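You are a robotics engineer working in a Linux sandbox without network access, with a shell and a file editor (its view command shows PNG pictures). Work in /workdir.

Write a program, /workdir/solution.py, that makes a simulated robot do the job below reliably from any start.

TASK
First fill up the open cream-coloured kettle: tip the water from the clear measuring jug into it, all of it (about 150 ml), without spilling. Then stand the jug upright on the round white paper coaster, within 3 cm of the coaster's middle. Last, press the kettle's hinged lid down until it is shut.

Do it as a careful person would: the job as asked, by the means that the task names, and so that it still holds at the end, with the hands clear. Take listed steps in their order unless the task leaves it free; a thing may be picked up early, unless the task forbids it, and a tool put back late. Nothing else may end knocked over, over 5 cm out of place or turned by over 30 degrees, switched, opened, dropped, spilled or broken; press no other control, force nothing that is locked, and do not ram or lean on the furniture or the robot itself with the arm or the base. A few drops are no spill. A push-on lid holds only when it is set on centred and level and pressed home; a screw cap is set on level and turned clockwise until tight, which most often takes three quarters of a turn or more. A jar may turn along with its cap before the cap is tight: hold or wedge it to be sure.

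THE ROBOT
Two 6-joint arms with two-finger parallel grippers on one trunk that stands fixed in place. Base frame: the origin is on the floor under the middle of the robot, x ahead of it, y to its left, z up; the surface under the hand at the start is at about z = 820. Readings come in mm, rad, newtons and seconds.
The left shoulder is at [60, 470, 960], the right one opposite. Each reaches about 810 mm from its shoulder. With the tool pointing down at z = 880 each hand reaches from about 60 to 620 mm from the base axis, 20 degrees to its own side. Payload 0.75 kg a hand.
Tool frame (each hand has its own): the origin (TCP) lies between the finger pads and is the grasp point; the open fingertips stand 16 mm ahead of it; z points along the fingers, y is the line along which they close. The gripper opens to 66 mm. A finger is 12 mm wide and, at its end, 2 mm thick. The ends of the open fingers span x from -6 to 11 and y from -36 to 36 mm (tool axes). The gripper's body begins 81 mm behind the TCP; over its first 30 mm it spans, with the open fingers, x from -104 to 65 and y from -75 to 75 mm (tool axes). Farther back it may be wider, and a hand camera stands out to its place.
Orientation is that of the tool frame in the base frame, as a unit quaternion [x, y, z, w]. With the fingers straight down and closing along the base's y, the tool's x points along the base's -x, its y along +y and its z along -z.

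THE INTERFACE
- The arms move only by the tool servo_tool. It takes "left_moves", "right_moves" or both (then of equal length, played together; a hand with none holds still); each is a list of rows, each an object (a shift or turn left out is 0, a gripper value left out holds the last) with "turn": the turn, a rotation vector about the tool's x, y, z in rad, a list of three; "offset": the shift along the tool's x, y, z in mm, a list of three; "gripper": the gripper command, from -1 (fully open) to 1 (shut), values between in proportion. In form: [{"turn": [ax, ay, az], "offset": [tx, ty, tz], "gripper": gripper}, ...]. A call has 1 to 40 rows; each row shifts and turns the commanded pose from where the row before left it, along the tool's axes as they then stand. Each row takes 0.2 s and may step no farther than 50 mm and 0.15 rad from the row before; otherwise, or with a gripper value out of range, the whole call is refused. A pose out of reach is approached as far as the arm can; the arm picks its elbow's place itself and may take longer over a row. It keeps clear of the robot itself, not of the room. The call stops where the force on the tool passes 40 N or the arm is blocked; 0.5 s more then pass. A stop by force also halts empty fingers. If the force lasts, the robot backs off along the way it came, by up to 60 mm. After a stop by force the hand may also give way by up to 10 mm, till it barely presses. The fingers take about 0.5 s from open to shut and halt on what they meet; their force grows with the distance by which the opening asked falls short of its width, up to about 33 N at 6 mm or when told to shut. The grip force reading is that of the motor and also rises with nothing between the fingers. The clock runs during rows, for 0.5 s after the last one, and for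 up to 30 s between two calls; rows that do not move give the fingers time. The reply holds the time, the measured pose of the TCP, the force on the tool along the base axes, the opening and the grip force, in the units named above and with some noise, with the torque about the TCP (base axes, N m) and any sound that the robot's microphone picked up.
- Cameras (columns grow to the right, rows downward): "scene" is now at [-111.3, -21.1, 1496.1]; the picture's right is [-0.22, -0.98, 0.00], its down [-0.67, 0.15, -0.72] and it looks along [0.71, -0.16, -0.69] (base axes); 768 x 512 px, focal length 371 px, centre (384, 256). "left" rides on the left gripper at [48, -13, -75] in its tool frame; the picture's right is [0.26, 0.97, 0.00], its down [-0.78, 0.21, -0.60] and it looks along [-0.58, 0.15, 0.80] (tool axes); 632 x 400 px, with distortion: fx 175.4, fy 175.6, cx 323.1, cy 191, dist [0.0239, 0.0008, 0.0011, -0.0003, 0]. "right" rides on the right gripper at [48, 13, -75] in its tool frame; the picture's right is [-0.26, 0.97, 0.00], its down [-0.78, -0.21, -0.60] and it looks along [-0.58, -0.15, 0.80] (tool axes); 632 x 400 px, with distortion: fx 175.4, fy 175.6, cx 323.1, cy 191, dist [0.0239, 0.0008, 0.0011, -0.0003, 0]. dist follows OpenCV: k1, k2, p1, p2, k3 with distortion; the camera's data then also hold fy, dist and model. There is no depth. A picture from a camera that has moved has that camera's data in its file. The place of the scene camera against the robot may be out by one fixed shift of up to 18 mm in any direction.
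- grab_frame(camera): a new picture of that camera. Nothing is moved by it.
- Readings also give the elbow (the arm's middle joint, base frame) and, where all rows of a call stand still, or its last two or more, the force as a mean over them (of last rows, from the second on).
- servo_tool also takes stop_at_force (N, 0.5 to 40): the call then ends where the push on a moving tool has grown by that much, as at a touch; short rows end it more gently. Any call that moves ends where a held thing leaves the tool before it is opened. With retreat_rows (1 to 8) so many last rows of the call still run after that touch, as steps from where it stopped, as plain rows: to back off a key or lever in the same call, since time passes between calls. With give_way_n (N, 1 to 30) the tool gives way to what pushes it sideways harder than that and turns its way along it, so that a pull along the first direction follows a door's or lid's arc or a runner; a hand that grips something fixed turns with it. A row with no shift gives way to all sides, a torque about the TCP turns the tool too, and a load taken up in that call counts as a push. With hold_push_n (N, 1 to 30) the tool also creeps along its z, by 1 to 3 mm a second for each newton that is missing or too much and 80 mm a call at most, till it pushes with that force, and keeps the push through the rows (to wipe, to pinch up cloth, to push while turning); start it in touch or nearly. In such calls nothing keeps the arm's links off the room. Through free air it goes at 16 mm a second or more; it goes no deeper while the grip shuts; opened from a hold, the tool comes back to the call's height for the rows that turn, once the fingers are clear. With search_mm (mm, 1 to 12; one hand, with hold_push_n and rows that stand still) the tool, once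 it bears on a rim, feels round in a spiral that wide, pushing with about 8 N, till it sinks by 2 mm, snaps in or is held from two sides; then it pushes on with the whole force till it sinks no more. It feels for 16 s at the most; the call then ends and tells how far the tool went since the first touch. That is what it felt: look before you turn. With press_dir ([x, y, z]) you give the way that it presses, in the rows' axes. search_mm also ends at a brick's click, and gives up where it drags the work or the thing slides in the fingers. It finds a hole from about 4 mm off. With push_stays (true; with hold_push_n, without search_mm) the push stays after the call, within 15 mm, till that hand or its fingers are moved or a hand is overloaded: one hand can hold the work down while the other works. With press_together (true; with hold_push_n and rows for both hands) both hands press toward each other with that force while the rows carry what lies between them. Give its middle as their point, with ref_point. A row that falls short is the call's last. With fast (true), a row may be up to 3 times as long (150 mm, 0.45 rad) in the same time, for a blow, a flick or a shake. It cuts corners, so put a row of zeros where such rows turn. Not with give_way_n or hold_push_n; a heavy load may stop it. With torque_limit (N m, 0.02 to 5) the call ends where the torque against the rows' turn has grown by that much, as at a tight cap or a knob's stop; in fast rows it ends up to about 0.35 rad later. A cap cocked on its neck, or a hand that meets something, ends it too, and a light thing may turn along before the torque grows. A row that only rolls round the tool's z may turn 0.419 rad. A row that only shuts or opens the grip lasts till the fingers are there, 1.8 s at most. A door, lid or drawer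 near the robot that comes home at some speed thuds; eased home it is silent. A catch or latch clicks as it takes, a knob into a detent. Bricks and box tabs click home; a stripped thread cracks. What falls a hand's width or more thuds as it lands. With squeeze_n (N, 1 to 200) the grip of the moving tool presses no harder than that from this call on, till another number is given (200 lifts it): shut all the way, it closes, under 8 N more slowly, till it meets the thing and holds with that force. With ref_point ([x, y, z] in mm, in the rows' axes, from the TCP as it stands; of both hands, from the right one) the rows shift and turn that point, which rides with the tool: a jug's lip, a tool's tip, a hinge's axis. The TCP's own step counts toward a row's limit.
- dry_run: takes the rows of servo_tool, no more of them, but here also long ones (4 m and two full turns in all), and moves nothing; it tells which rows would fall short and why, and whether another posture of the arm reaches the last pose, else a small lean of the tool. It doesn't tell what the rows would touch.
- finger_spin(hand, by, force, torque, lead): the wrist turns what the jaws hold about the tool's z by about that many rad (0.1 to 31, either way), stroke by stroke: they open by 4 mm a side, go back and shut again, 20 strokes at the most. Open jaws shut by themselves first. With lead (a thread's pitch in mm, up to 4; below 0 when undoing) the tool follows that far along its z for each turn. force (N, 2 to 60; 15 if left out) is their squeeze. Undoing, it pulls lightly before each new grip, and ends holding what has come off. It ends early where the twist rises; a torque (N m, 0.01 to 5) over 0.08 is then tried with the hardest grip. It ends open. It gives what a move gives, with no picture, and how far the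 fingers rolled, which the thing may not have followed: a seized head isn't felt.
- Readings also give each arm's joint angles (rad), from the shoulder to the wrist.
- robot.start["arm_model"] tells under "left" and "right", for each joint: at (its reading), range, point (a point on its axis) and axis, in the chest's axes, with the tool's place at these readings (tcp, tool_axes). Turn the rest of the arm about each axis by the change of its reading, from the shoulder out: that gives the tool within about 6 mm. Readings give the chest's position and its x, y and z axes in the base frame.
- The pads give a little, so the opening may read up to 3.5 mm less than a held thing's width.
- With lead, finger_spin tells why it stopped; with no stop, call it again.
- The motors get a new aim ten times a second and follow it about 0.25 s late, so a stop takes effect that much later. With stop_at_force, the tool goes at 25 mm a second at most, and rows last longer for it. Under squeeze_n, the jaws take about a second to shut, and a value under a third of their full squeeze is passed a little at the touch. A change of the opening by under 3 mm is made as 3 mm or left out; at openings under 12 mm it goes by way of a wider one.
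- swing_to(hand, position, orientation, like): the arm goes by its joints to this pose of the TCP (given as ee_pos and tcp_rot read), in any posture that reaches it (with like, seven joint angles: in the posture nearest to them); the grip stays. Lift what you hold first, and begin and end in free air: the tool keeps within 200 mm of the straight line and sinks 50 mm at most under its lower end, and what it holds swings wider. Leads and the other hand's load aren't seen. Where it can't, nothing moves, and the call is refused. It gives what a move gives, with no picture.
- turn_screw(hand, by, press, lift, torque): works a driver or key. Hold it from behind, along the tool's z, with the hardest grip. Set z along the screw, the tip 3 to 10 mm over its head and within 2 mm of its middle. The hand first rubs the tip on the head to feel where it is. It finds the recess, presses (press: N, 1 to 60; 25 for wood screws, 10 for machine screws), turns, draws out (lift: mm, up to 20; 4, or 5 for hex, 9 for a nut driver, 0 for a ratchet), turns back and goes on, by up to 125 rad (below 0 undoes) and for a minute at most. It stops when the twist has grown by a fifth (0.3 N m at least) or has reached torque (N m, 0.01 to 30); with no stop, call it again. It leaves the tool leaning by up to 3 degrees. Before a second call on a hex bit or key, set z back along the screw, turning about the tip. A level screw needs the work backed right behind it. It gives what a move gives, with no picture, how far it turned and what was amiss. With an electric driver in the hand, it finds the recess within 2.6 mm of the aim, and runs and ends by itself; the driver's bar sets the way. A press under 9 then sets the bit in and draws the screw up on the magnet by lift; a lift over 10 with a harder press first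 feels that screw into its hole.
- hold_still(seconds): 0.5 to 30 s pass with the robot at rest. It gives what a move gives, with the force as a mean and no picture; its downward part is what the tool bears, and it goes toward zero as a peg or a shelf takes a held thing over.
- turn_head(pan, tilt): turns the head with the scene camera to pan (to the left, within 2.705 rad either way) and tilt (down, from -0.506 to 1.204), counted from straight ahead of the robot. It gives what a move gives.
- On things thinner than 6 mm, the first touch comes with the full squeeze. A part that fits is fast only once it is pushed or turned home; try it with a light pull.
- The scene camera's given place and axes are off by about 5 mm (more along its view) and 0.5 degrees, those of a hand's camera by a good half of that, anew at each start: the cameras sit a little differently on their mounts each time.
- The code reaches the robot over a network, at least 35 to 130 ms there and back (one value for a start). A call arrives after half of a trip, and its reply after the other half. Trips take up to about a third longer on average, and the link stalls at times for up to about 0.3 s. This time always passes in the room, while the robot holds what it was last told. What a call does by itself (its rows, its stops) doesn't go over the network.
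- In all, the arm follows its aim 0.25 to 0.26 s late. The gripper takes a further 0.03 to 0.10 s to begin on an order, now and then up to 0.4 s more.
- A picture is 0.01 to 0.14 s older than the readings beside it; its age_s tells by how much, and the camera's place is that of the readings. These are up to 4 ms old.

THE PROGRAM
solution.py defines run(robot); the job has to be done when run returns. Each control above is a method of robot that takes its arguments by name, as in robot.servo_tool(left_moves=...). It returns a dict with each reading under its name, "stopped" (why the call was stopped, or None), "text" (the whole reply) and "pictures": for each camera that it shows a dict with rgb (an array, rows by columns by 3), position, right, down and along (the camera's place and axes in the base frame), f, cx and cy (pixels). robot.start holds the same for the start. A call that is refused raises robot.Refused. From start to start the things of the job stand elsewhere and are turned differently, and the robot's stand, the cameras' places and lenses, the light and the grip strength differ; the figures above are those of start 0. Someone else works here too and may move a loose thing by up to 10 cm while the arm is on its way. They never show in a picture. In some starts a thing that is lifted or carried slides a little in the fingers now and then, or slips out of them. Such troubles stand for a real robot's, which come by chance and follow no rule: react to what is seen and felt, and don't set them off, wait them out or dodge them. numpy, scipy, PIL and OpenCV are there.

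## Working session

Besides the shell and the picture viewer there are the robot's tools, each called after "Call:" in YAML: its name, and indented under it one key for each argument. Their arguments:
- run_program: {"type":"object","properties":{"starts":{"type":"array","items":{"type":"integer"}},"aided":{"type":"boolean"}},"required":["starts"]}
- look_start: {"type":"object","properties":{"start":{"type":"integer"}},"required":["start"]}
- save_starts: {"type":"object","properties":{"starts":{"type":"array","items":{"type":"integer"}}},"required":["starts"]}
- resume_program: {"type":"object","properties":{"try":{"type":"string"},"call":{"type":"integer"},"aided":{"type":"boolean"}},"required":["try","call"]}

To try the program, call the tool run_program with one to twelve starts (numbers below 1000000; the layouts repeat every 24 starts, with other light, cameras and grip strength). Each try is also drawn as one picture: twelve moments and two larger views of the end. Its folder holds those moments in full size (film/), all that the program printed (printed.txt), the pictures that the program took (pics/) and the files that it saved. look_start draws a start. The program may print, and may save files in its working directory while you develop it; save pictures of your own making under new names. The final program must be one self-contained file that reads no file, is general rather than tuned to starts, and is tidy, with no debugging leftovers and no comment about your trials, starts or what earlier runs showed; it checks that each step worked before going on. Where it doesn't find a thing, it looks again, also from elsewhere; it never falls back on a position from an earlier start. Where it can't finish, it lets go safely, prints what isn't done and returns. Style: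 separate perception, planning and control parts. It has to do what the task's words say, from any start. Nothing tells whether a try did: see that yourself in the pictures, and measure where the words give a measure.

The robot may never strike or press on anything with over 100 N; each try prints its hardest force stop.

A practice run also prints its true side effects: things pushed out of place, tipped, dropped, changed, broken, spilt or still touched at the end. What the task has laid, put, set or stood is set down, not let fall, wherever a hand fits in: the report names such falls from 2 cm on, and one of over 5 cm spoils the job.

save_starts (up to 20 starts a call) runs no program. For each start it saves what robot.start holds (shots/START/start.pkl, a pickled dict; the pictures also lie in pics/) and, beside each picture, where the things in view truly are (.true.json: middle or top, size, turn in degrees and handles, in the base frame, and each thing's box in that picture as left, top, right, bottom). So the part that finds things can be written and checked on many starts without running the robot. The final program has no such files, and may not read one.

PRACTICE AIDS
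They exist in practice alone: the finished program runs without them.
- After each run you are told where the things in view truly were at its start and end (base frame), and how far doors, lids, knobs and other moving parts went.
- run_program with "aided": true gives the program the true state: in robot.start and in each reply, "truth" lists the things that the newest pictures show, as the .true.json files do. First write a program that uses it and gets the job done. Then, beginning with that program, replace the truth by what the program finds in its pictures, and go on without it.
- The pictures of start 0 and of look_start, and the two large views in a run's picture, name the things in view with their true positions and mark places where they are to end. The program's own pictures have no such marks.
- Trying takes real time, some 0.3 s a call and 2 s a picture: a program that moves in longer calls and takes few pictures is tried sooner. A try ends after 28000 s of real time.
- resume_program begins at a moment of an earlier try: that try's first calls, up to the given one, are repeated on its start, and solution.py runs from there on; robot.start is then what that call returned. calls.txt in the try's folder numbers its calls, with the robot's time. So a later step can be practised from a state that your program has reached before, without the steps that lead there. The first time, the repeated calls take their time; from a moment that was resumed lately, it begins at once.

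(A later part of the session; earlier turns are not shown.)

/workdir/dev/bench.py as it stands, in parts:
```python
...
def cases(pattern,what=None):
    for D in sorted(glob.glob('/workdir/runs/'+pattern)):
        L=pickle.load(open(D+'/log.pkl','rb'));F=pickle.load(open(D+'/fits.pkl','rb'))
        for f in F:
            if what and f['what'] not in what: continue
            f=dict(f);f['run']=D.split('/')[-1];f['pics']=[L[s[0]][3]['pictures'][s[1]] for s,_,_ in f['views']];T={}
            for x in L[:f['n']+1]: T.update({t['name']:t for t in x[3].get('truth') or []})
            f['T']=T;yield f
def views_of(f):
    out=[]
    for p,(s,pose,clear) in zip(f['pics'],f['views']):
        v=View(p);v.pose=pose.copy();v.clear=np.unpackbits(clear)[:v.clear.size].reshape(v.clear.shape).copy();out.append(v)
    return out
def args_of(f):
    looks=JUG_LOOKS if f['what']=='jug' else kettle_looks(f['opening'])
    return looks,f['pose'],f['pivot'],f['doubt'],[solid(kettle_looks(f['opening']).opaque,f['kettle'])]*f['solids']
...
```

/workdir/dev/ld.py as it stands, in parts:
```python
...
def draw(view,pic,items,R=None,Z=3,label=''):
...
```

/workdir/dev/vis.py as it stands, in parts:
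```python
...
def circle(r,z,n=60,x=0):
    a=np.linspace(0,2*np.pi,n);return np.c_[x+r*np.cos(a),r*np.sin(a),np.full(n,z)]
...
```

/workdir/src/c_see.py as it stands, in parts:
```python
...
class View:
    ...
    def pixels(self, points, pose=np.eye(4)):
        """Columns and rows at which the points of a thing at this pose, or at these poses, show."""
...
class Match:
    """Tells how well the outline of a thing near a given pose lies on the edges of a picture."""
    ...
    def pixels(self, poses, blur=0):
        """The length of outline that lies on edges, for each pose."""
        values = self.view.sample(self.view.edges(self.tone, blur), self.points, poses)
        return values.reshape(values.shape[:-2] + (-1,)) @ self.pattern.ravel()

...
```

```bash
cd /workdir && cut -c1-220 runs/013_start22/trace.txt
```

```text
[0 t0.0] fill_kettle 
    1 world K [399.0, -161.0, -104.0] J [281.0, 135.0, 92.0] C [490.0, 196.0, 0.0] CHANGED TRUE [395.0, -147.0, -105.0] [277.0, 144.0, 90.0] [482.0, 206.0]
[1 t0.0] reach_for_jug 
[1 t0.0] travel ('right', [228.0, 41.0, 931.0], [0.98, 0.03, -0.21])
      2 follow right err [2.3, -0.5, 0.3, -0.0, 0.0, -0.0] lag [-2.0, 1.0, 2.0] F [1.0, 0.0, 4.0] w 30.0
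    3 world K [399.0, -161.0, -104.0] J [280.0, 135.0, 92.0] C [491.0, 196.0, 0.0]  TRUE [395.0, -147.0, -105.0] [277.0, 144.0, 90.0] [482.0, 206.0]
      4 locate jug x1 q0.20 [1.9, -13.7, 6.1, 0.8, -0.1, -1.2]
      4 locate jug x1 q0.36 [0.3, 2.7, 1.7, 2.9, 1.6, -4.0]
      4 locate jug x1 q0.22 [-1.3, -3.6, 5.0, 2.5, -0.7, 0.6]
      4 locate jug x1 q0.26 [32.2, 2.3, 4.9, 2.7, -1.9, 1.7]
      4 locate jug x1 q0.33 [-17.7, -1.2, 5.9, 1.5, 1.0, -3.9]
[4 t9.0] travel ('right', [301.0, -470.0, 1158.0], [-0.01, -0.0, -1.0])
      5 follow right err [0.8, -0.3, 2.4, -0.2, -0.6, -0.2] lag [-4.0, 0.0, 2.0] F [11.0, 1.0, 10.0] w 66.0
[5 t16.9] travel ('left', [133.0, 144.0, 943.0], [0.72, -0.66, -0.21])
      6 follow left err [3.9, -0.1, 2.9, -0.5, -0.5, 0.5] lag [-4.0, 0.0, -2.0] F [0.0, -1.0, 6.0] w 30.0
    7 world K [399.0, -161.0, -104.0] J [280.0, 135.0, 48.0] C [490.0, 196.0, 0.0]  TRUE [395.0, -147.0, -105.0] [278.0, 149.0, 91.0] [482.0, 206.0]
      8 locate jug x1 q0.31 [-0.4, 22.9, -8.3, 2.4, 2.3, 3.0]
      8 locate jug x1 q0.35 [0.5, 26.4, -9.0, 2.7, 1.9, 1.4]
      8 locate jug x1 q0.35 [3.3, 17.2, -6.0, 1.8, 2.9, 5.3]
      8 locate jug x1 q0.34 [-5.4, 22.9, -9.4, 1.7, 2.3, 4.0]
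      8 locate jug x1 q0.45 [-2.7, 19.8, -8.7, 1.0, 2.4, 5.3]
[8 t22.6] travel ('left', [300.0, 470.0, 1158.0], [-0.01, 0.0, -1.0])
      9 follow left err [-0.9, -0.6, 3.8, 0.1, -1.5, -0.0] lag [0.0, 1.0, -3.0] F [0.0, -1.0, 4.0] w 66.0
[9 t30.9] travel ('right', [229.0, 40.0, 931.0], [0.98, 0.05, -0.21])
      10 follow right err [2.2, -1.7, 0.7, -0.1, 0.0, -0.4] lag [-2.0, 2.0, 2.0] F [-0.0, -0.0, 4.0] w 30.0
    11 world K [399.0, -161.0, -104.0] J [281.0, 141.0, 93.0] C [490.0, 196.0, 0.0]  TRUE [395.0, -147.0, -105.0] [278.0, 149.0, 91.0] [482.0, 206.0]
      12 locate jug x1 q0.28 [1.5, 2.2, 1.5, 1.3, -3.2, 1.2]
      12 locate jug x1 q0.36 [0.1, 2.2, 3.0, 4.0, -0.1, -0.5]
      12 locate jug x1 q0.28 [-12.5, 0.3, 8.9, 1.6, 0.0, -1.3]
      12 locate jug x1 q0.30 [-15.4, -1.3, 9.6, 0.3, 0.5, -0.3]
      12 locate jug x1 q0.26 [8.3, 3.5, 5.0, 3.3, 0.2, 0.4]
[12 t37.0] travel ('right', [301.0, -470.0, 1158.0], [-0.01, -0.0, -1.0])
      13 follow right err [1.0, -0.1, 1.9, -0.2, -0.6, -0.1] lag [-5.0, 0.0, 2.0] F [12.0, 2.0, 8.0] w 66.0
[13 t44.8] travel ('left', [134.0, 138.0, 943.0], [0.77, -0.6, -0.21])
      14 follow left err [3.2, 0.0, 2.4, -0.4, -0.5, 0.6] lag [-3.0, -0.0, -1.0] F [-1.0, -1.0, 6.0] w 30.0
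    15 world K [399.0, -161.0, -104.0] J [281.0, 141.0, 52.0] C [491.0, 196.0, 0.0]  TRUE [395.0, -147.0, -105.0] [278.0, 149.0, 91.0] [482.0, 206.0]
      16 locate jug x1 q0.32 [-3.0, 21.3, -8.8, 1.1, 2.9, 2.6]
      16 locate jug x1 q0.34 [-11.2, 28.6, -1.0, 1.5, -1.7, -0.5]
      16 locate jug x1 q0.35 [-11.0, 15.5, 2.6, 0.6, -0.8, 4.9]
      16 locate jug x1 q0.35 [-3.6, 13.4, -9.8, 1.3, 2.6, 5.6]
      16 locate jug x1 q0.46 [-3.9, 22.6, -8.8, 0.9, 2.8, 1.7]
[16 t50.2] travel ('left', [300.0, 470.0, 1158.0], [-0.01, 0.0, -1.0])
      17 follow left err [-1.3, -0.5, 4.2, 0.2, -1.5, 0.1] lag [1.0, 1.0, -4.0] F [-1.0, -1.0, 5.0] w 66.0
[17 t58.5] travel ('right', [232.0, 44.0, 931.0], [0.98, 0.07, -0.21])
      18 follow right err [2.6, -2.0, 0.2, 0.1, -0.1, -0.3] lag [-3.0, 2.0, 2.0] F [1.0, 4.0, 4.0] w 30.0
    19 world K [399.0, -161.0, -104.0] J [281.0, 141.0, 93.0] C [490.0, 196.0, 0.0]  TRUE [395.0, -147.0, -105.0] [278.0, 149.0, 91.0] [482.0, 206.0]
      20 locate jug x1 q0.21 [13.5, 4.0, 10.7, 1.7, -0.8, 0.2]
      20 locate jug x1 q0.29 [7.1, 6.0, 2.4, 3.2, -0.8, -3.0]
      20 locate jug x1 q0.24 [5.4, 1.4, 11.1, 1.6, -0.5, 0.5]
      20 locate jug x1 q0.24 [-9.2, 0.1, 3.2, -0.3, -0.6, -0.0]
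      20 locate jug x1 q0.20 [7.2, -0.0, 2.4, 2.4, -1.0, 2.1]
      20 locate jug x1 q0.21 [13.5, 4.0, 10.7, 1.7, -0.8, 0.2]
Trouble: the right hand's camera does not show what it should
[20 t65.3] clear_hands 
[20 t65.3] withdraw 
[20 t65.3] travel ('right', [301.0, -470.0, 1158.0], [-0.01, -0.0, -1.0])
      21 follow right err [-1.5, -0.9, 4.0, -0.2, -1.0, -0.2] lag [1.0, 1.0, -3.0] F [-1.0, 1.0, 3.0] w 66.0
[21 t73.2] fill_kettle 
    22 world K [400.0, -160.0, -105.0] J [283.0, 145.0, 93.0] C [490.0, 196.0, 0.0]  TRUE [395.0, -146.0, -106.0] [279.0, 153.0, 92.0] [482.0, 206.0]
[22 t73.2] reach_for_jug 
[22 t73.2] travel ('right', [233.0, 48.0, 931.0], [0.98, 0.06, -0.21])
      23 follow right err [2.8, -0.8, 0.6, -0.2, -0.1, -0.3] lag [-3.0, 1.0, 2.0] F [2.0, -0.0, 4.0] w 30.0
    24 world K [400.0, -160.0, -105.0] J [283.0, 145.0, 94.0] C [490.0, 196.0, 0.0]  TRUE [395.0, -146.0, -106.0] [279.0, 153.0, 92.0] [482.0, 206.0]
      25 locate jug x1 q0.18 [-1.3, -18.9, 3.0, 0.5, -1.4, -1.8]
      25 locate jug x1 q0.29 [2.7, 3.6, 0.1, 3.7, 2.2, -3.7]
      25 locate jug x1 q0.21 [10.5, 3.1, 9.4, 1.1, -3.0, -0.0]
      25 locate jug x1 q0.24 [-8.4, -0.3, 2.1, -0.1, -1.4, 0.6]
      25 locate jug x1 q0.13 [8.4, -0.1, 5.3, 2.0, 0.7, 0.5]
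      25 locate jug x1 q0.18 [-1.3, -18.9, 3.0, 0.5, -1.4, -1.8]
Trouble: the right hand's camera does not show what it should
[25 t81.2] clear_hands 
[25 t81.2] withdraw 
[25 t81.2] travel ('right', [301.0, -470.0, 1158.0], [-0.01, -0.0, -1.0])
      26 follow right err [-3.0, -0.4, 0.3, -0.3, -0.6, 0.1] lag [3.0, 0.0, 0.0] F [-10.0, 1.0, -12.0] w 66.0
[26 t89.3] fill_kettle 
    27 world K [401.0, -159.0, -106.0] J [283.0, 148.0, 94.0] C [490.0, 196.0, 0.0]  TRUE [396.0, -145.0, -108.0] [279.0, 157.0, 93.0] [482.0, 206.0]
[27 t89.3] reach_for_jug 
[27 t89.3] travel ('right', [234.0, 52.0, 991.0], [0.98, 0.07, -0.21])
      28 follow right err [2.4, -3.0, -3.1, -1.1, -0.2, -0.6] lag [-2.0, 3.0, 6.0] F [1.0, -18.0, 2.0] w 30.0
    29 world K [401.0, -159.0, -106.0] J [282.0, 148.0, 94.0] C [490.0, 196.0, 0.0]  TRUE [396.0, -145.0, -108.0] [279.0, 157.0, 93.0] [482.0, 206.0]
      30 locate jug x1 q0.29 [3.1, 0.8, 3.6, 3.8, 3.1, -1.2]
      30 locate jug x1 q0.35 [0.1, 0.5, 4.6, 2.8, 2.8, -0.3]
      30 locate jug x1 q0.46 [9.7, 27.4, 3.9, 6.3, 4.6, 1.6]
      30 locate jug x1 q0.24 [-1.2, -1.9, 3.7, 2.9, 2.2, 1.2]
      30 locate jug x1 q0.28 [5.2, -1.6, 2.5, 4.4, 2.5, 1.1]
[30 t96.0] travel ('right', [301.0, -470.0, 1158.0], [-0.01, -0.0, -1.0])
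      31 follow right err [-2.8, -0.3, 1.0, -0.2, -0.7, -0.3] lag [2.0, 0.0, -0.0] F [-9.0, 2.0, -13.0] w 66.0
[31 t105.3] travel ('left', [167.0, 82.0, 939.0], [0.95, -0.25, -0.21])
      32 follow left err [2.8, 0.1, 0.3, -0.0, -0.2, 0.1] lag [-3.0, -0.0, 1.0] F [1.0, -1.0, 6.0] w 30.0
    33 world K [401.0, -159.0, -106.0] J [282.0, 148.0, 75.0] C [490.0, 196.0, 0.0]  TRUE [396.0, -145.0, -108.0] [279.0, 157.0, 93.0] [482.0, 206.0]
      34 locate jug x1 q0.53 [-9.7, 14.0, 5.8, 2.0, 1.2, 3.4]
      34 locate jug x1 q0.53 [-9.7, 14.0, 5.8, 2.0, 1.2, 3.4]
[34 t110.2] take left g[1]
[34 t110.2] steer_in 
      35 follow left err [-1.2, 2.6, -3.5, 0.9, -0.6, -0.1] lag [-2.0, -3.0, 14.0] F [-1.0, 1.0, -9.0] w 30.0
      36 locate jug x1 q0.49 [1.1, 1.1, -0.6, 0.2, -0.0, 0.2]
      37 follow left err [-0.1, 1.0, 0.2, 0.0, 0.1, 0.2] lag [-1.0, -4.0, 2.0] F [-0.0, 11.0, 5.0] w 30.0
      38 locate jug x1 q0.51 [1.6, 0.4, -1.0, -0.1, 0.5, -0.1]
      39 follow left err [-0.4, -0.7, 0.4, 0.2, -0.4, 0.2] lag [-1.0, -3.0, 1.0] F [-2.0, 12.0, 6.0] w 30.0
      40 locate jug x1 q0.34 [1.7, 1.0, -1.9, -0.0, 0.3, 0.5]
      41 play left z 918.8 lag [-2.0, -1.0, 2.0] F [-0.0, -1.0, 2.0] w 8.2
      42 locate jug x1 q0.40 [1.2, -4.4, -2.8, -2.1, 0.8, 1.3]
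        grip [-92.6, -4.9, 101.7] w 8.2
        TRUE jug-belief [3.3, 4.8, 8.6, 4.9, 0.8, 16.3] z 2.1 tilt 3.0
     NOTE 43 stopped in row 7 (left hand): the held thing left the tool; the commanded pose is now the measured one ['stopped in row 7 (left hand): the held thing left the tool; the commanded pose is now the measured one
Trouble: stopped in row 7 (left hand): the held thing left the tool; the commanded pose is now the measured one
[43 t123.5] clear_hands 
[43 t123.5] withdraw 
      44 play left z 954.3 lag [0.0, 0.0, 0.0] F [0.0, 2.0, 0.0] w 30.0
      45 follow left err [1.1, -1.3, 3.7, -1.2, -0.1, -0.1] lag [-1.0, 2.0, 7.0] F [0.0, -13.0, -8.0] w 30.0
[45 t127.6] travel ('left', [300.0, 470.0, 1158.0], [-0.01, 0.0, -1.0])
      46 follow left err [2.2, 2.2, -4.6, -1.0, 0.5, -0.1] lag [-6.0, -2.0, 9.0] F [3.0, -1.0, -6.0] w 66.0
[46 t133.2] fill_kettle 
    47 world K [395.0, -149.0, -106.0] J [316.0, 120.0, 67.0] C [484.0, 207.0, 0.0] CHANGED TRUE [396.0, -145.0, -108.0] [316.0, 121.0, 67.0] [482.0, 206.0]
[47 t133.2] reach_for_jug 
[47 t133.2] travel ('left', [175.0, 79.0, 943.0], [0.9, -0.38, -0.21])
      48 follow left err [2.4, -0.2, 7.3, -1.2, -0.1, 0.3] lag [-2.0, 0.0, -6.0] F [1.0, -1.0, 7.0] w 30.0
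    49 world K [395.0, -149.0, -106.0] J [316.0, 120.0, 68.0] C [484.0, 207.0, 0.0]  TRUE [396.0, -145.0, -108.0] [316.0, 121.0, 67.0] [482.0, 206.0]
      50 locate jug x1 q0.49 [-7.5, -1.1, -6.8, -0.3, 0.4, -0.2]
      50 locate jug x1 q0.49 [-7.5, -1.1, -6.8, -0.3, 0.4, -0.2]
[50 t141.0] take left g[1]
[50 t141.0] steer_in 
      51 follow left err [-2.6, 2.2, 0.2, 0.1, -0.2, -0.4] lag [0.0, -2.0, -4.0] F [-1.0, 11.0, 5.0] w 30.0
      52 locate jug x1 q0.64 [2.5, 1.7, -3.3, 0.4, -0.0, -0.2]
      53 follow left err [-0.5, -1.1, 1.8, -0.1, 0.5, 0.1] lag [1.0, -1.0, -4.0] F [-2.0, 11.0, 5.0] w 30.0
      54 locate jug x1 q0.66 [0.5, 0.9, 0.4, 0.2, 0.3, -0.6]
      55 follow left err [-0.3, 0.5, 2.4, -0.3, 0.3, -0.0] lag [1.0, -2.0, -4.0] F [-3.0, 12.0, 5.0] w 30.0
      56 locate jug x1 q0.59 [-1.5, 1.7, 0.9, -0.4, -0.2, -1.1]
      57 play left z 919.3 lag [1.0, -0.0, -5.0] F [-2.0, 7.0, 6.0] w 5.6
      58 locate jug x1 q0.55 [-1.2, -2.8, -0.4, -0.8, -1.3, 0.8]
        grip [-91.7, -10.4, 99.7] w 5.6
        TRUE jug-belief [0.3, 0.2, 1.6, 1.0, 1.2, -1.8] z 0.5 tilt 0.0
      59 follow left err [0.5, 1.9, -0.3, -1.1, 0.6, 0.8] lag [0.0, -3.0, 18.0] F [-1.0, -1.0, -14.0] w 5.9
      60 locate jug x1 q0.53 [-1.0, 0.6, 0.9, -1.1, 0.9, -0.0]
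        grip [-91.8, -11.5, 98.8] w 5.9
        TRUE jug-belief [3.5, 2.0, 0.7, 1.1, -0.4, -1.2] z 36.2 tilt 2.0
[60 t153.0] put [316.0, 120.0, 90.0]
[60 t153.0] carry 
      61 follow left err [-1.6, -0.1, 1.2, -1.5, 0.2, -0.3] lag [2.0, 0.0, 1.0] F [-2.0, 15.0, 0.0] w 5.9
      62 locate jug x1 q0.63 [0.7, -0.2, -1.0, 0.7, -0.8, 0.7]
        grip [-91.7, -10.8, 99.8] w 5.9
        TRUE jug-belief [3.4, 1.8, 0.7, -0.1, 0.2, -1.6] z 54.3 tilt 1.0
    63 world K [395.0, -149.0, -106.0] J None C [484.0, 207.0, 0.0]  TRUE [396.0, -145.0, -108.0] [318.0, 121.0, 89.0] [482.0, 206.0]
      63 locate jug x1 q0.54 [2.9, 1.8, 1.6, -0.4, -0.8, -0.8]
        TRUE jug-belief [-0.5, 0.6, -1.0, 0.4, 0.9, -0.9] z 54.3 tilt 1.0
      64 follow left err [0.5, 2.0, 0.7, 0.4, -0.1, 0.5] lag [1.0, -2.0, 0.0] F [-4.0, 13.0, 1.0] w 5.9
      65 locate jug x1 q0.52 [1.0, 0.0, -0.3, 0.1, -0.1, -0.3]
        TRUE jug-belief [2.2, -0.3, -0.4, 0.5, -1.5, -0.5] z 32.8 tilt 2.0
[65 t158.1] touch_down 
      66 follow left err [0.2, -1.3, 3.0, -0.6, 0.2, 0.2] lag [1.0, -0.0, -2.0] F [-1.0, 0.0, 2.0] w 5.9
      67 play left z 921.6 lag [1.0, -0.0, -2.0] F [-3.0, 7.0, 3.0] w 5.9
      68 play left z 920.4 lag [0.0, 1.0, -7.0] F [-2.0, 6.0, 7.0] w 5.6
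[68 t162.5] withdraw 
      69 play left z 919.5 lag [0.0, 1.0, -6.0] F [-1.0, 2.0, 5.0] w 29.7
      70 follow left err [2.4, -1.1, 2.3, -0.9, 0.0, -0.3] lag [-2.0, 1.0, 13.0] F [2.0, -15.0, -8.0] w 29.7
[70 t166.6] travel ('left', [300.0, 470.0, 1158.0], [-0.01, 0.0, -1.0])
      71 follow left err [-0.8, 1.6, -1.0, -1.1, -0.4, -0.5] lag [-1.0, -2.0, 3.0] F [-9.0, -1.0, -11.0] w 65.7
[71 t172.3] fill_kettle 
    72 world K [395.0, -149.0, -106.0] J [315.0, 120.0, 90.0] C [484.0, 207.0, 0.0]  TRUE [396.0, -145.0, -108.0] [316.0, 120.0, 90.0] [482.0, 206.0]
[72 t172.3] reach_for_jug 
[72 t172.3] travel ('right', [240.0, 27.0, 935.0], [0.98, 0.01, -0.21])
      73 follow right err [5.9, -1.4, 0.3, -0.4, -0.8, -0.7] lag [-6.0, 1.0, 2.0] F [0.0, 0.0, 5.0] w 30.0
    74 world K [395.0, -149.0, -106.0] J [315.0, 120.0, 91.0] C [484.0, 207.0, 0.0]  TRUE [396.0, -145.0, -108.0] [316.0, 120.0, 90.0] [482.0, 206.0]
      75 locate jug x1 q0.28 [17.2, -7.6, 4.4, 1.2, -2.7, -1.8]
      75 locate jug x1 q0.32 [-8.9, -3.6, -0.4, 3.9, -1.1, -0.2]
      75 locate jug x1 q0.32 [13.0, -8.1, 10.5, 1.3, -0.7, -2.4]
      75 locate jug x1 q0.31 [-8.1, -9.5, 9.2, 1.1, 0.5, -2.9]
      75 locate jug x1 q0.21 [9.5, -11.2, 4.7, 1.7, 1.0, -0.3]
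      75 locate jug x1 q0.28 [17.2, -7.6, 4.4, 1.2, -2.7, -1.8]
[75 t179.7] take right g[1]
[75 t179.7] steer_in 
      76 follow right err [-2.6, 0.4, -1.6, -0.2, -0.0, 0.3] lag [-3.0, 1.0, 17.0] F [-0.0, 15.0, -6.0] w 30.0
      77 locate jug x1 q0.28 [-0.1, -0.7, 2.3, 0.2, -0.1, -0.2]
      78 follow right err [0.4, -2.4, -4.6, -0.7, -0.2, 0.0] lag [-4.0, 3.0, 3.0] F [-3.0, -11.0, 4.0] w 30.0
      79 locate jug x1 q0.35 [1.0, -0.0, 0.4, 0.1, 0.0, 0.1]
      80 play right z 925.0 lag [-4.0, 4.0, 21.0] F [-3.0, -3.0, -6.0] w 30.0
      80 follow right err [0.1, -0.9, -2.3, -0.6, -0.0, 0.1] lag [-4.0, 4.0, 21.0] F [-3.0, -3.0, -6.0] w 30.0
      81 locate jug x1 q0.36 [-2.1, -1.0, -0.1, 0.3, 0.3, -0.2]
      82 follow right err [-0.7, -0.4, 0.2, 0.2, 0.1, -0.2] lag [-3.0, 4.0, 2.0] F [-4.0, -18.0, 5.0] w 30.0
      83 locate jug x1 q0.26 [4.2, -1.2, 3.3, 0.5, -0.2, -0.5]
      84 play right z 917.2 lag [-3.0, 4.0, 21.0] F [-2.0, -6.0, -6.0] w 30.0
      84 follow right err [-0.1, 0.5, -0.1, -0.4, -0.1, 0.0] lag [-3.0, 4.0, 21.0] F [-2.0, -6.0, -6.0] w 30.0
      85 locate jug x1 q0.26 [2.5, -0.3, 3.1, -0.5, -0.1, -0.2]
      86 play right z 915.2 lag [-3.0, 4.0, 20.0] F [-1.0, -3.0, -6.0] w 0.0
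      87 play right z 915.0 lag [-4.0, 3.0, 20.0] F [-0.0, 9.0, -7.0] w 30.0
      88 play right z 915.6 lag [-6.0, 2.0, 22.0] F [5.0, 19.0, -8.0] w 30.0
      88 follow right err [2.6, 1.0, -0.6, 0.3, -0.1, 0.2] lag [-6.0, 2.0, 22.0] F [5.0, 19.0, -8.0] w 30.0
      89 play right z 916.3 lag [-6.0, 3.0, 21.0] F [4.0, 18.0, -7.0] w 0.0
      90 play right z 917.1 lag [-5.0, 3.0, 20.0] F [4.0, 11.0, -6.0] w 30.0
      91 play right z 916.8 lag [-6.0, 2.0, 21.0] F [4.0, 18.0, -8.0] w 30.0
      91 follow right err [0.2, 0.7, -0.5, 0.0, -0.2, 0.0] lag [-6.0, 2.0, 21.0] F [4.0, 18.0, -8.0] w 30.0
      92 play right z 916.9 lag [-5.0, 2.0, 21.0] F [3.0, 15.0, -8.0] w 0.0
Trouble: the fingers have missed their hold on the jug
[92 t202.6] clear_hands 
[92 t202.6] withdraw 
      93 play right z 917.3 lag [-5.0, 3.0, 20.0] F [3.0, 14.0, -7.0] w 30.0
      94 follow right err [0.4, 1.3, -2.0, 0.2, -0.2, -0.0] lag [-5.0, 0.0, 21.0] F [1.0, 14.0, -7.0] w 30.0
[94 t206.7] travel ('right', [301.0, -470.0, 1158.0], [-0.01, -0.0, -1.0])
      95 follow right err [-0.2, 0.5, 4.8, -0.3, -1.5, -0.5] lag [-4.0, -0.0, -0.0] F [12.0, 1.0, 9.0] w 66.0
[95 t212.2] fill_kettle 
    96 world K [395.0, -149.0, -106.0] J [329.0, 130.0, 108.0] C [484.0, 208.0, 0.0] CHANGED TRUE [396.0, -145.0, -108.0] [330.0, 130.0, 108.0] [482.0, 206.0]
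[96 t212.2] reach_for_jug 
[96 t212.2] travel ('right', [249.0, 6.0, 943.0], [0.93, 0.3, -0.21])
      97 follow right err [4.9, -1.7, 2.1, -0.2, -0.6, -0.5] lag [-5.0, 2.0, 0.0] F [0.0, 2.0, 4.0] w 30.0
    98 world K [396.0, -150.0, -106.0] J [329.0, 130.0, 108.0] C [483.0, 208.0, 0.0]  TRUE [396.0, -145.0, -108.0] [330.0, 130.0, 108.0] [482.0, 206.0]
      99 locate jug x1 q0.23 [4.2, -18.5, 1.4, -2.6, -0.2, -0.7]
      99 locate jug x1 q0.24 [16.0, 6.0, 4.3, -2.2, -0.5, 1.9]
      99 locate jug x1 q0.23 [-3.6, 15.8, -5.6, 0.1, -0.4, 2.2]
      99 locate jug x1 q0.21 [7.8, 20.9, -3.6, 1.1, 0.3, 2.3]
      99 locate jug x1 q0.20 [11.3, 7.7, 4.0, -2.4, -0.7, 0.5]
      99 locate jug x1 q0.23 [4.2, -18.5, 1.4, -2.6, -0.2, -0.7]
Trouble: the right hand's camera does not show what it should
[99 t221.0] clear_hands 
[99 t221.0] withdraw 
[99 t221.0] travel ('right', [301.0, -470.0, 1158.0], [-0.01, -0.0, -1.0])
      100 follow right err [-4.2, -0.5, 4.1, -0.3, -1.3, -0.2] lag [3.0, 1.0, -2.0] F [-9.0, 2.0, -13.0] w 66.0
[100 t229.9] fill_kettle 
    101 world K [395.0, -149.0, -107.0] J [328.0, 130.0, 108.0] C [483.0, 208.0, 0.0]  TRUE [396.0, -145.0, -108.0] [330.0, 130.0, 108.0] [482.0, 206.0]
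[101 t229.9] reach_for_jug 
[101 t229.9] travel ('right', [249.0, 5.0, 943.0], [0.93, 0.31, -0.21])
      102 follow right err [6.1, -0.8, 2.4, -0.2, -1.0, -0.6] lag [-6.0, 1.0, 0.0] F [1.0, 2.0, 5.0] w 30.0
    103 world K [396.0, -149.0, -107.0] J [329.0, 130.0, 108.0] C [483.0, 208.0, 0.0]  TRUE [396.0, -145.0, -108.0] [330.0, 130.0, 108.0] [482.0, 206.0]
      104 locate jug x1 q0.24 [6.3, -16.4, 1.9, -2.8, -1.1, -1.6]
      104 locate jug x1 q0.22 [11.1, 5.7, 1.8, -2.2, -1.9, 0.5]
      104 locate jug x1 q0.22 [-1.2, 14.3, -4.6, 0.9, 0.8, 2.8]
      104 locate jug x1 q0.20 [-2.1, 14.8, -7.2, 0.9, -0.7, 2.9]
      104 locate jug x1 q0.20 [15.3, 7.2, 2.8, -1.6, -0.2, 0.5]
      104 locate jug x1 q0.24 [6.3, -16.4, 1.9, -2.8, -1.1, -1.6]
Trouble: the right hand's camera does not show what it should
[104 t238.5] clear_hands 
[104 t238.5] withdraw 
[104 t238.5] travel ('right', [301.0, -470.0, 1158.0], [-0.01, -0.0, -1.0])
      105 follow right err [-4.2, 0.2, 4.3, -0.1, -1.0, -0.4] lag [3.0, -0.0, -2.0] F [-9.0, 1.0, -12.0] w 66.0
[105 t247.5] fill_kettle 
    106 world K [395.0, -149.0, -107.0] J [329.0, 130.0, 108.0] C [483.0, 208.0, 0.0]  TRUE [396.0, -145.0, -108.0] [330.0, 130.0, 108.0] [482.0, 206.0]
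[106 t247.5] reach_for_jug 
[106 t247.5] travel ('right', [249.0, 6.0, 943.0], [0.93, 0.3, -0.21])
      107 follow right err [5.6, -0.5, 3.8, -0.0, -0.7, -0.4] lag [-6.0, 0.0, -1.0] F [2.0, 3.0, 7.0] w 30.0
    108 world K [396.0, -149.0, -107.0] J [329.0, 130.0, 108.0] C [483.0, 208.0, 0.0]  TRUE [396.0, -145.0, -108.0] [330.0, 130.0, 108.0] [482.0, 206.0]
      109 locate jug x1 q0.23 [4.1, -14.9, 4.4, -3.4, 0.9, -2.1]
      109 locate jug x1 q0.24 [4.5, 6.9, 4.6, -4.1, -2.5, -0.1]
      109 locate jug x1 q0.21 [-2.6, 16.0, -4.8, -0.0, -0.1, 2.3]
      109 locate jug x1 q0.20 [8.2, 19.2, -2.4, 0.2, 0.1, 3.3]
      109 locate jug x1 q0.20 [12.5, 9.3, 5.7, -2.7, -0.4, 0.2]
      109 locate jug x1 q0.23 [4.1, -14.9, 4.4, -3.4, 0.9, -2.1]
Trouble: the right hand's camera does not show what it should
[109 t256.1] clear_hands 
[109 t256.1] withdraw 
[109 t256.1] travel ('right', [301.0, -470.0, 1158.0], [-0.01, -0.0, -1.0])
      110 follow right err [-4.6, 0.2, 4.0, -0.1, -1.3, -0.6] lag [3.0, -0.0, -2.0] F [-8.0, 2.0, -12.0] w 66.0
[110 t265.0] give_up 
[110 t265.0] clear_hands 
[110 t265.0] withdraw 
Not done: fill the kettle; stand the jug on the coaster; shut the lid; see that the jug is still on the coaster
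```

View /workdir/runs/013_start22/film.png

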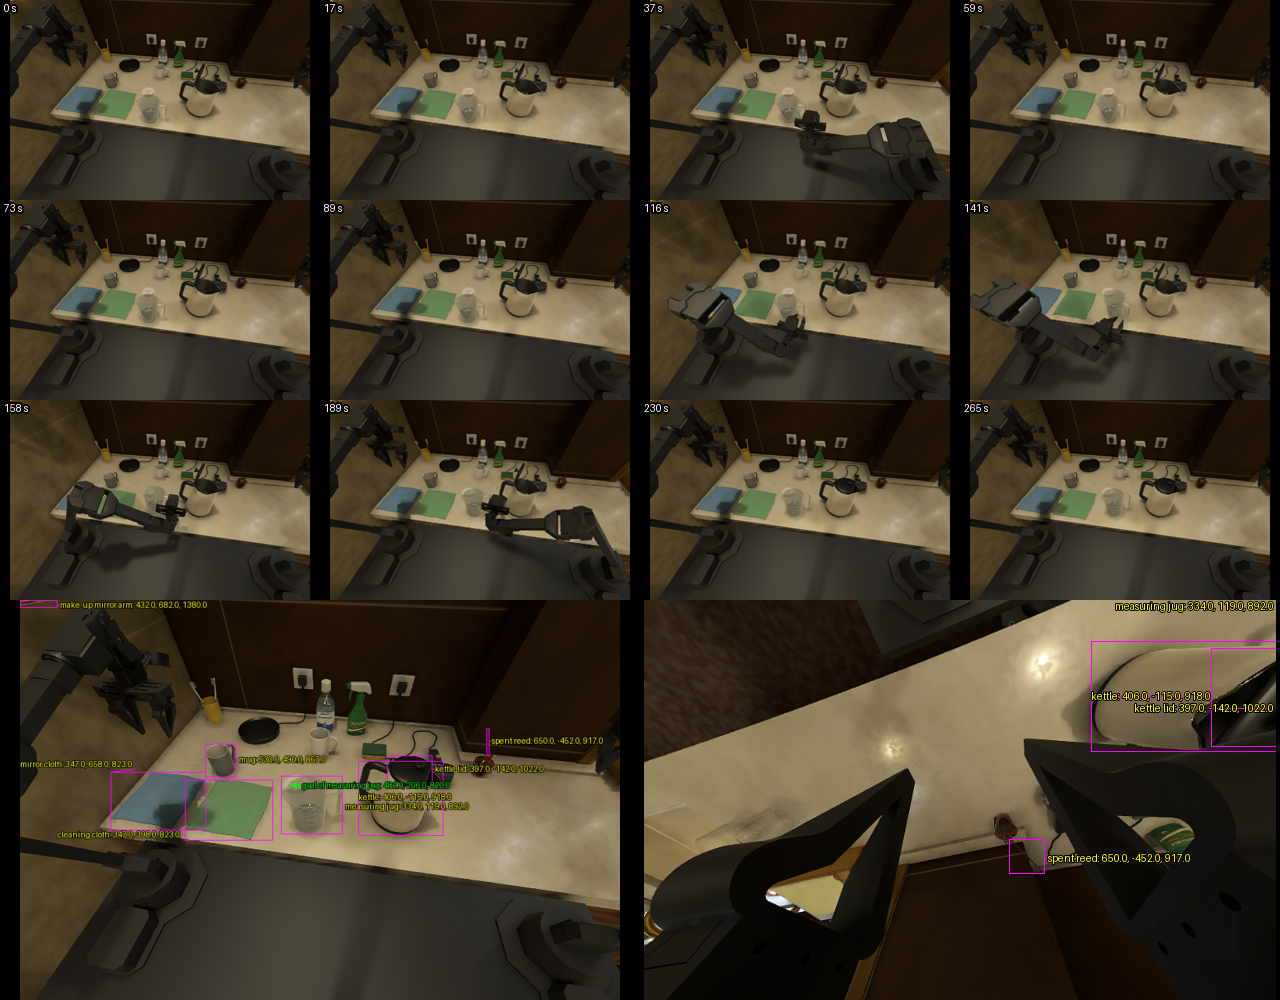

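```bash
cd /workdir && cat dev/ld.py dev/bench.py dev/show.py dev/s9.py dev/j4.py; ls runs/013_start22/pics | head -50
```

```text
import sys,glob,time;sys.path.insert(0,'/workdir/dev')
exec(''.join(open(f).read() for f in sorted(glob.glob('/workdir/src/[a-c]_*.py'))))
try: exec(''.join(open(f).read() for f in sorted(glob.glob('/workdir/src/[d-y]_*.py'))))
except Exception as e: print('LATER PARTS',repr(e))
exec(open('/workdir/dev/aid.py').read())
import vis,pickle,json
def layout(s):
    T={}
    for k in (s%24,s%24+24):
        if k<40: T.update(vis.load(k)[1])
    J=true_jug(T['measuring jug']);K=true_kettle(T['kettle'])
    c=T.get('right coaster',{}).get('top',[600,250,820])
    return J,K,np.array(c),T
def draw(view,pic,items,R=None,Z=3,label=''):
    im=(255*(pic['rgb'][:,:,::-1]/255.)**0.75).astype(np.uint8)
    pts=[np.transpose(view.pixels(m.points,p)) for m,p in items]
    if R:
        c=np.concatenate(pts);c=np.round((c.min(0)+c.max(0))/2)-R
        im=cv2.warpAffine(im,np.array([[Z,0,-c[0]*Z],[0,Z,-c[1]*Z]],float),(int(2*R*Z),int(2*R*Z)),flags=cv2.INTER_CUBIC)
    else:
        c=np.zeros(2);im=cv2.warpAffine(im,np.array([[Z,0,0],[0,Z,0]],float),(int(im.shape[1]*Z),int(im.shape[0]*Z)),flags=cv2.INTER_CUBIC)
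    for P in pts:
        for u in np.clip((P-c)*Z,-9999,9999): cv2.circle(im,(int(u[0]*8),int(u[1]*8)),8,(0,0,255),-1,cv2.LINE_AA,3)
    cv2.putText(im,label,(4,16),0,0.5,(0,255,255),1)
    return im
def frames(run):
    """(index, tag, camera, picture, truth dict, latest readings)"""
    L=pickle.load(open(glob.glob(f'/workdir/runs/{run}*/log.pkl')[0],'rb'));T={}
    for i,(n,t,k,d) in enumerate(L):
        if 'left_ee_pos' in d: st=d
        T=dict(T);T.update({x['name']:x for x in d.get('truth') or []})
        for c,p in (d.get('pictures') or {}).items(): yield i,t,c,p,T,st
def tool_of(st,h):
    T=shift(st[h+'_ee_pos']);T[:3,:3]=Rotation.from_quat(st[h+'_tcp_rot']).as_matrix();return T
from ld import *
def cases(pattern,what=None):
    for D in sorted(glob.glob('/workdir/runs/'+pattern)):
        L=pickle.load(open(D+'/log.pkl','rb'));F=pickle.load(open(D+'/fits.pkl','rb'))
        for f in F:
            if what and f['what'] not in what: continue
            f=dict(f);f['run']=D.split('/')[-1];f['pics']=[L[s[0]][3]['pictures'][s[1]] for s,_,_ in f['views']];T={}
            for x in L[:f['n']+1]: T.update({t['name']:t for t in x[3].get('truth') or []})
            f['T']=T;yield f
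def views_of(f):
    out=[]
    for p,(s,pose,clear) in zip(f['pics'],f['views']):
        v=View(p);v.pose=pose.copy();v.clear=np.unpackbits(clear)[:v.clear.size].reshape(v.clear.shape).copy();out.append(v)
    return out
def args_of(f):
    looks=JUG_LOOKS if f['what']=='jug' else kettle_looks(f['opening'])
    return looks,f['pose'],f['pivot'],f['doubt'],[solid(kettle_looks(f['opening']).opaque,f['kettle'])]*f['solids']
def d6(f,P,Q=None):
    pv=inverse(f['pose'])@shift(f['pivot']);return gap_between((f['pose'] if Q is None else Q)@pv,P@pv)*[1,1,1,57.3,57.3,57.3]
import sys;from vis import *
# show.py run out cols zoom R tag:cam ...
run,out,cols,Z,R=sys.argv[1:6];Z=float(Z);R=int(R)
import glob
L=pickle.load(open(glob.glob(f'/workdir/runs/{run}*/log.pkl')[0],'rb'));ims=[]
for spec in sys.argv[6:]:
    tag,cam,*r=spec.split(':')
    ps=[(d['pictures'][cam],d) for n,t,k,d in L if t==tag and cam in d.get('pictures',{})]
    p,d=ps[int(r[0]) if r else 0];im=p['rgb'][:,:,::-1]
    if R:
        k=[x for x in L[0][3]['truth'] if x['name']=='kettle'][0]
        c=project(p,np.array(k['centre'])+[0,0,140]);im=cv2.getRectSubPix(np.ascontiguousarray(im),(2*R,2*R),tuple(map(float,c)))
    im=cv2.resize(im,None,fx=Z,fy=Z,interpolation=cv2.INTER_CUBIC);cv2.putText(im,spec,(5,20),0,0.6,(0,255,255),1);ims.append(im)
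cv2.imwrite('/workdir/dev/'+out,mont(ims,int(cols)))
from bench import *
F=[f for f in cases('01[12]_*',('jug',)) if f['tag']=='reach_for_jug' and f['views'][0][0][1]!='scene' and f['n']<100]
V=[views_of(f)[0] for f in F];J0=JUG
print(len(F))
R=(47,49,51,53,55);Q=[]
for f,v in zip(F,V):
    q=[]
    for r in R:
        sys.modules["ld"].JUG=J0._replace(foot=float(r));a=args_of(f)
        q.append(float(locate([v],JUG_LOOKS,f['found'],place(f['found'])+[0,0,80],(6,.06),a[4]).quality))
    print(f['run'],f['n'],np.round(q,2),flush=True);Q.append(q)
print(np.mean(Q,0).round(3))
exec(open('j2.py').read().split("rep('zero'")[0])
def stations(rs):
    out=[]
    for r in rs: out=[o for o in out if norm(o['qq']-r['qq'])>0.4]+[r]
    return out
tests=[(stations(g[:i]),r) for g in groups.values() for i,r in enumerate(g) if i and norm(r['qq']-g[i-1]['qq'])>0.5]
def pred(past,r,x):
    p=np.exp(x);loc=np.r_[[p[6]]*3,[p[7]*DEG]*3]**2
    def cov(a,b): return (a['J']*(p[:6]*DEG)**2)@b['J'].T+np.diag(loc)*np.exp(-norm(a['qq']-b['qq'])/p[8])+np.diag([p[9]**2]*3+[0]*3)
    K=np.block([[cov(a,b) for b in past] for a in past])+np.diag(np.tile(np.r_[2,2,2,[1*DEG]*3]**2,len(past)))
    return np.hstack([cov(r,b) for b in past])@np.linalg.solve(K,np.concatenate([b['e'] for b in past]))
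p0=np.log([.6,.4,.4,1.6,1.2,2.5,6,2,1,3])
def loss(x): return sum(np.sqrt(30+(((r['e']-pred(past,r,x))*[1,1,1,150,150,150])**2).sum()) for past,r in tests)/len(tests)+0.1*((x-p0)**2).sum()
rep('p0',lambda past,r:pred(past,r,p0))
o=minimize(loss,p0,options=dict(maxiter=15));print(np.exp(o.x).round(2))
rep('gp',lambda past,r:pred(past,r,o.x))
000_left.json
000_left.png
000_right.json
000_right.png
000_scene.json
000_scene.png
001_scene.json
001_scene.png
004_scene.json
004_scene.png
005_right.json
005_right.png
010_scene.json
010_scene.png
011_left.json
011_left.png
016_scene.json
016_scene.png
017_right.json
017_right.png
022_scene.json
022_scene.png
023_left.json
023_left.png
028_scene.json
028_scene.png
029_right.json
029_right.png
032_scene.json
032_scene.png
035_scene.json
035_scene.png
036_right.json
036_right.png
039_scene.json
039_scene.png
042_scene.json
042_scene.png
043_right.json
043_right.png
047_scene.json
047_scene.png
048_left.json
048_left.png
050_left.json
050_left.png
053_left.json
053_left.png
055_left.json
055_left.png
```

```bash
cd /workdir/dev && cat > k1.py <<'E'
# k1.py run n,n,n : draw the fits (prior green, found red) of given calls
from bench import *
run=sys.argv[1];ns=[int(x) for x in sys.argv[2].split(',')];ims=[];seen=set()
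for f in cases(run,('jug','kettle')):
    if f['n'] in ns and (f['n'],f['what']) not in seen:
        seen.add((f['n'],f['what']))
        for v,p in zip(views_of(f),f['pics']):
            a=args_of(f);m=Match(v,a[0],f['found'],a[4])
            im=draw(v,p,[(m,f['found'])],Z=1.25,label=f"{f['run']} {f['n']} {f['tag']} q{f['q']:.2f}")
            m0=Match(v,a[0],f['pose'],a[4])
            for u in np.transpose(v.pixels(m0.points,f['pose']))*1.25: cv2.circle(im,(int(u[0]),int(u[1])),1,(0,255,0),-1)
            ims.append(cv2.resize(im,(790,500)))
while len(ims)%2: ims.append(ims[0]*0)
cv2.imwrite('/workdir/m1.png',np.vstack([np.hstack(ims[i:i+2]) for i in range(0,len(ims),2)]))
E
python3 k1.py '013_start22' 4,12,30,75,83,99
```

```text
(no output)
```

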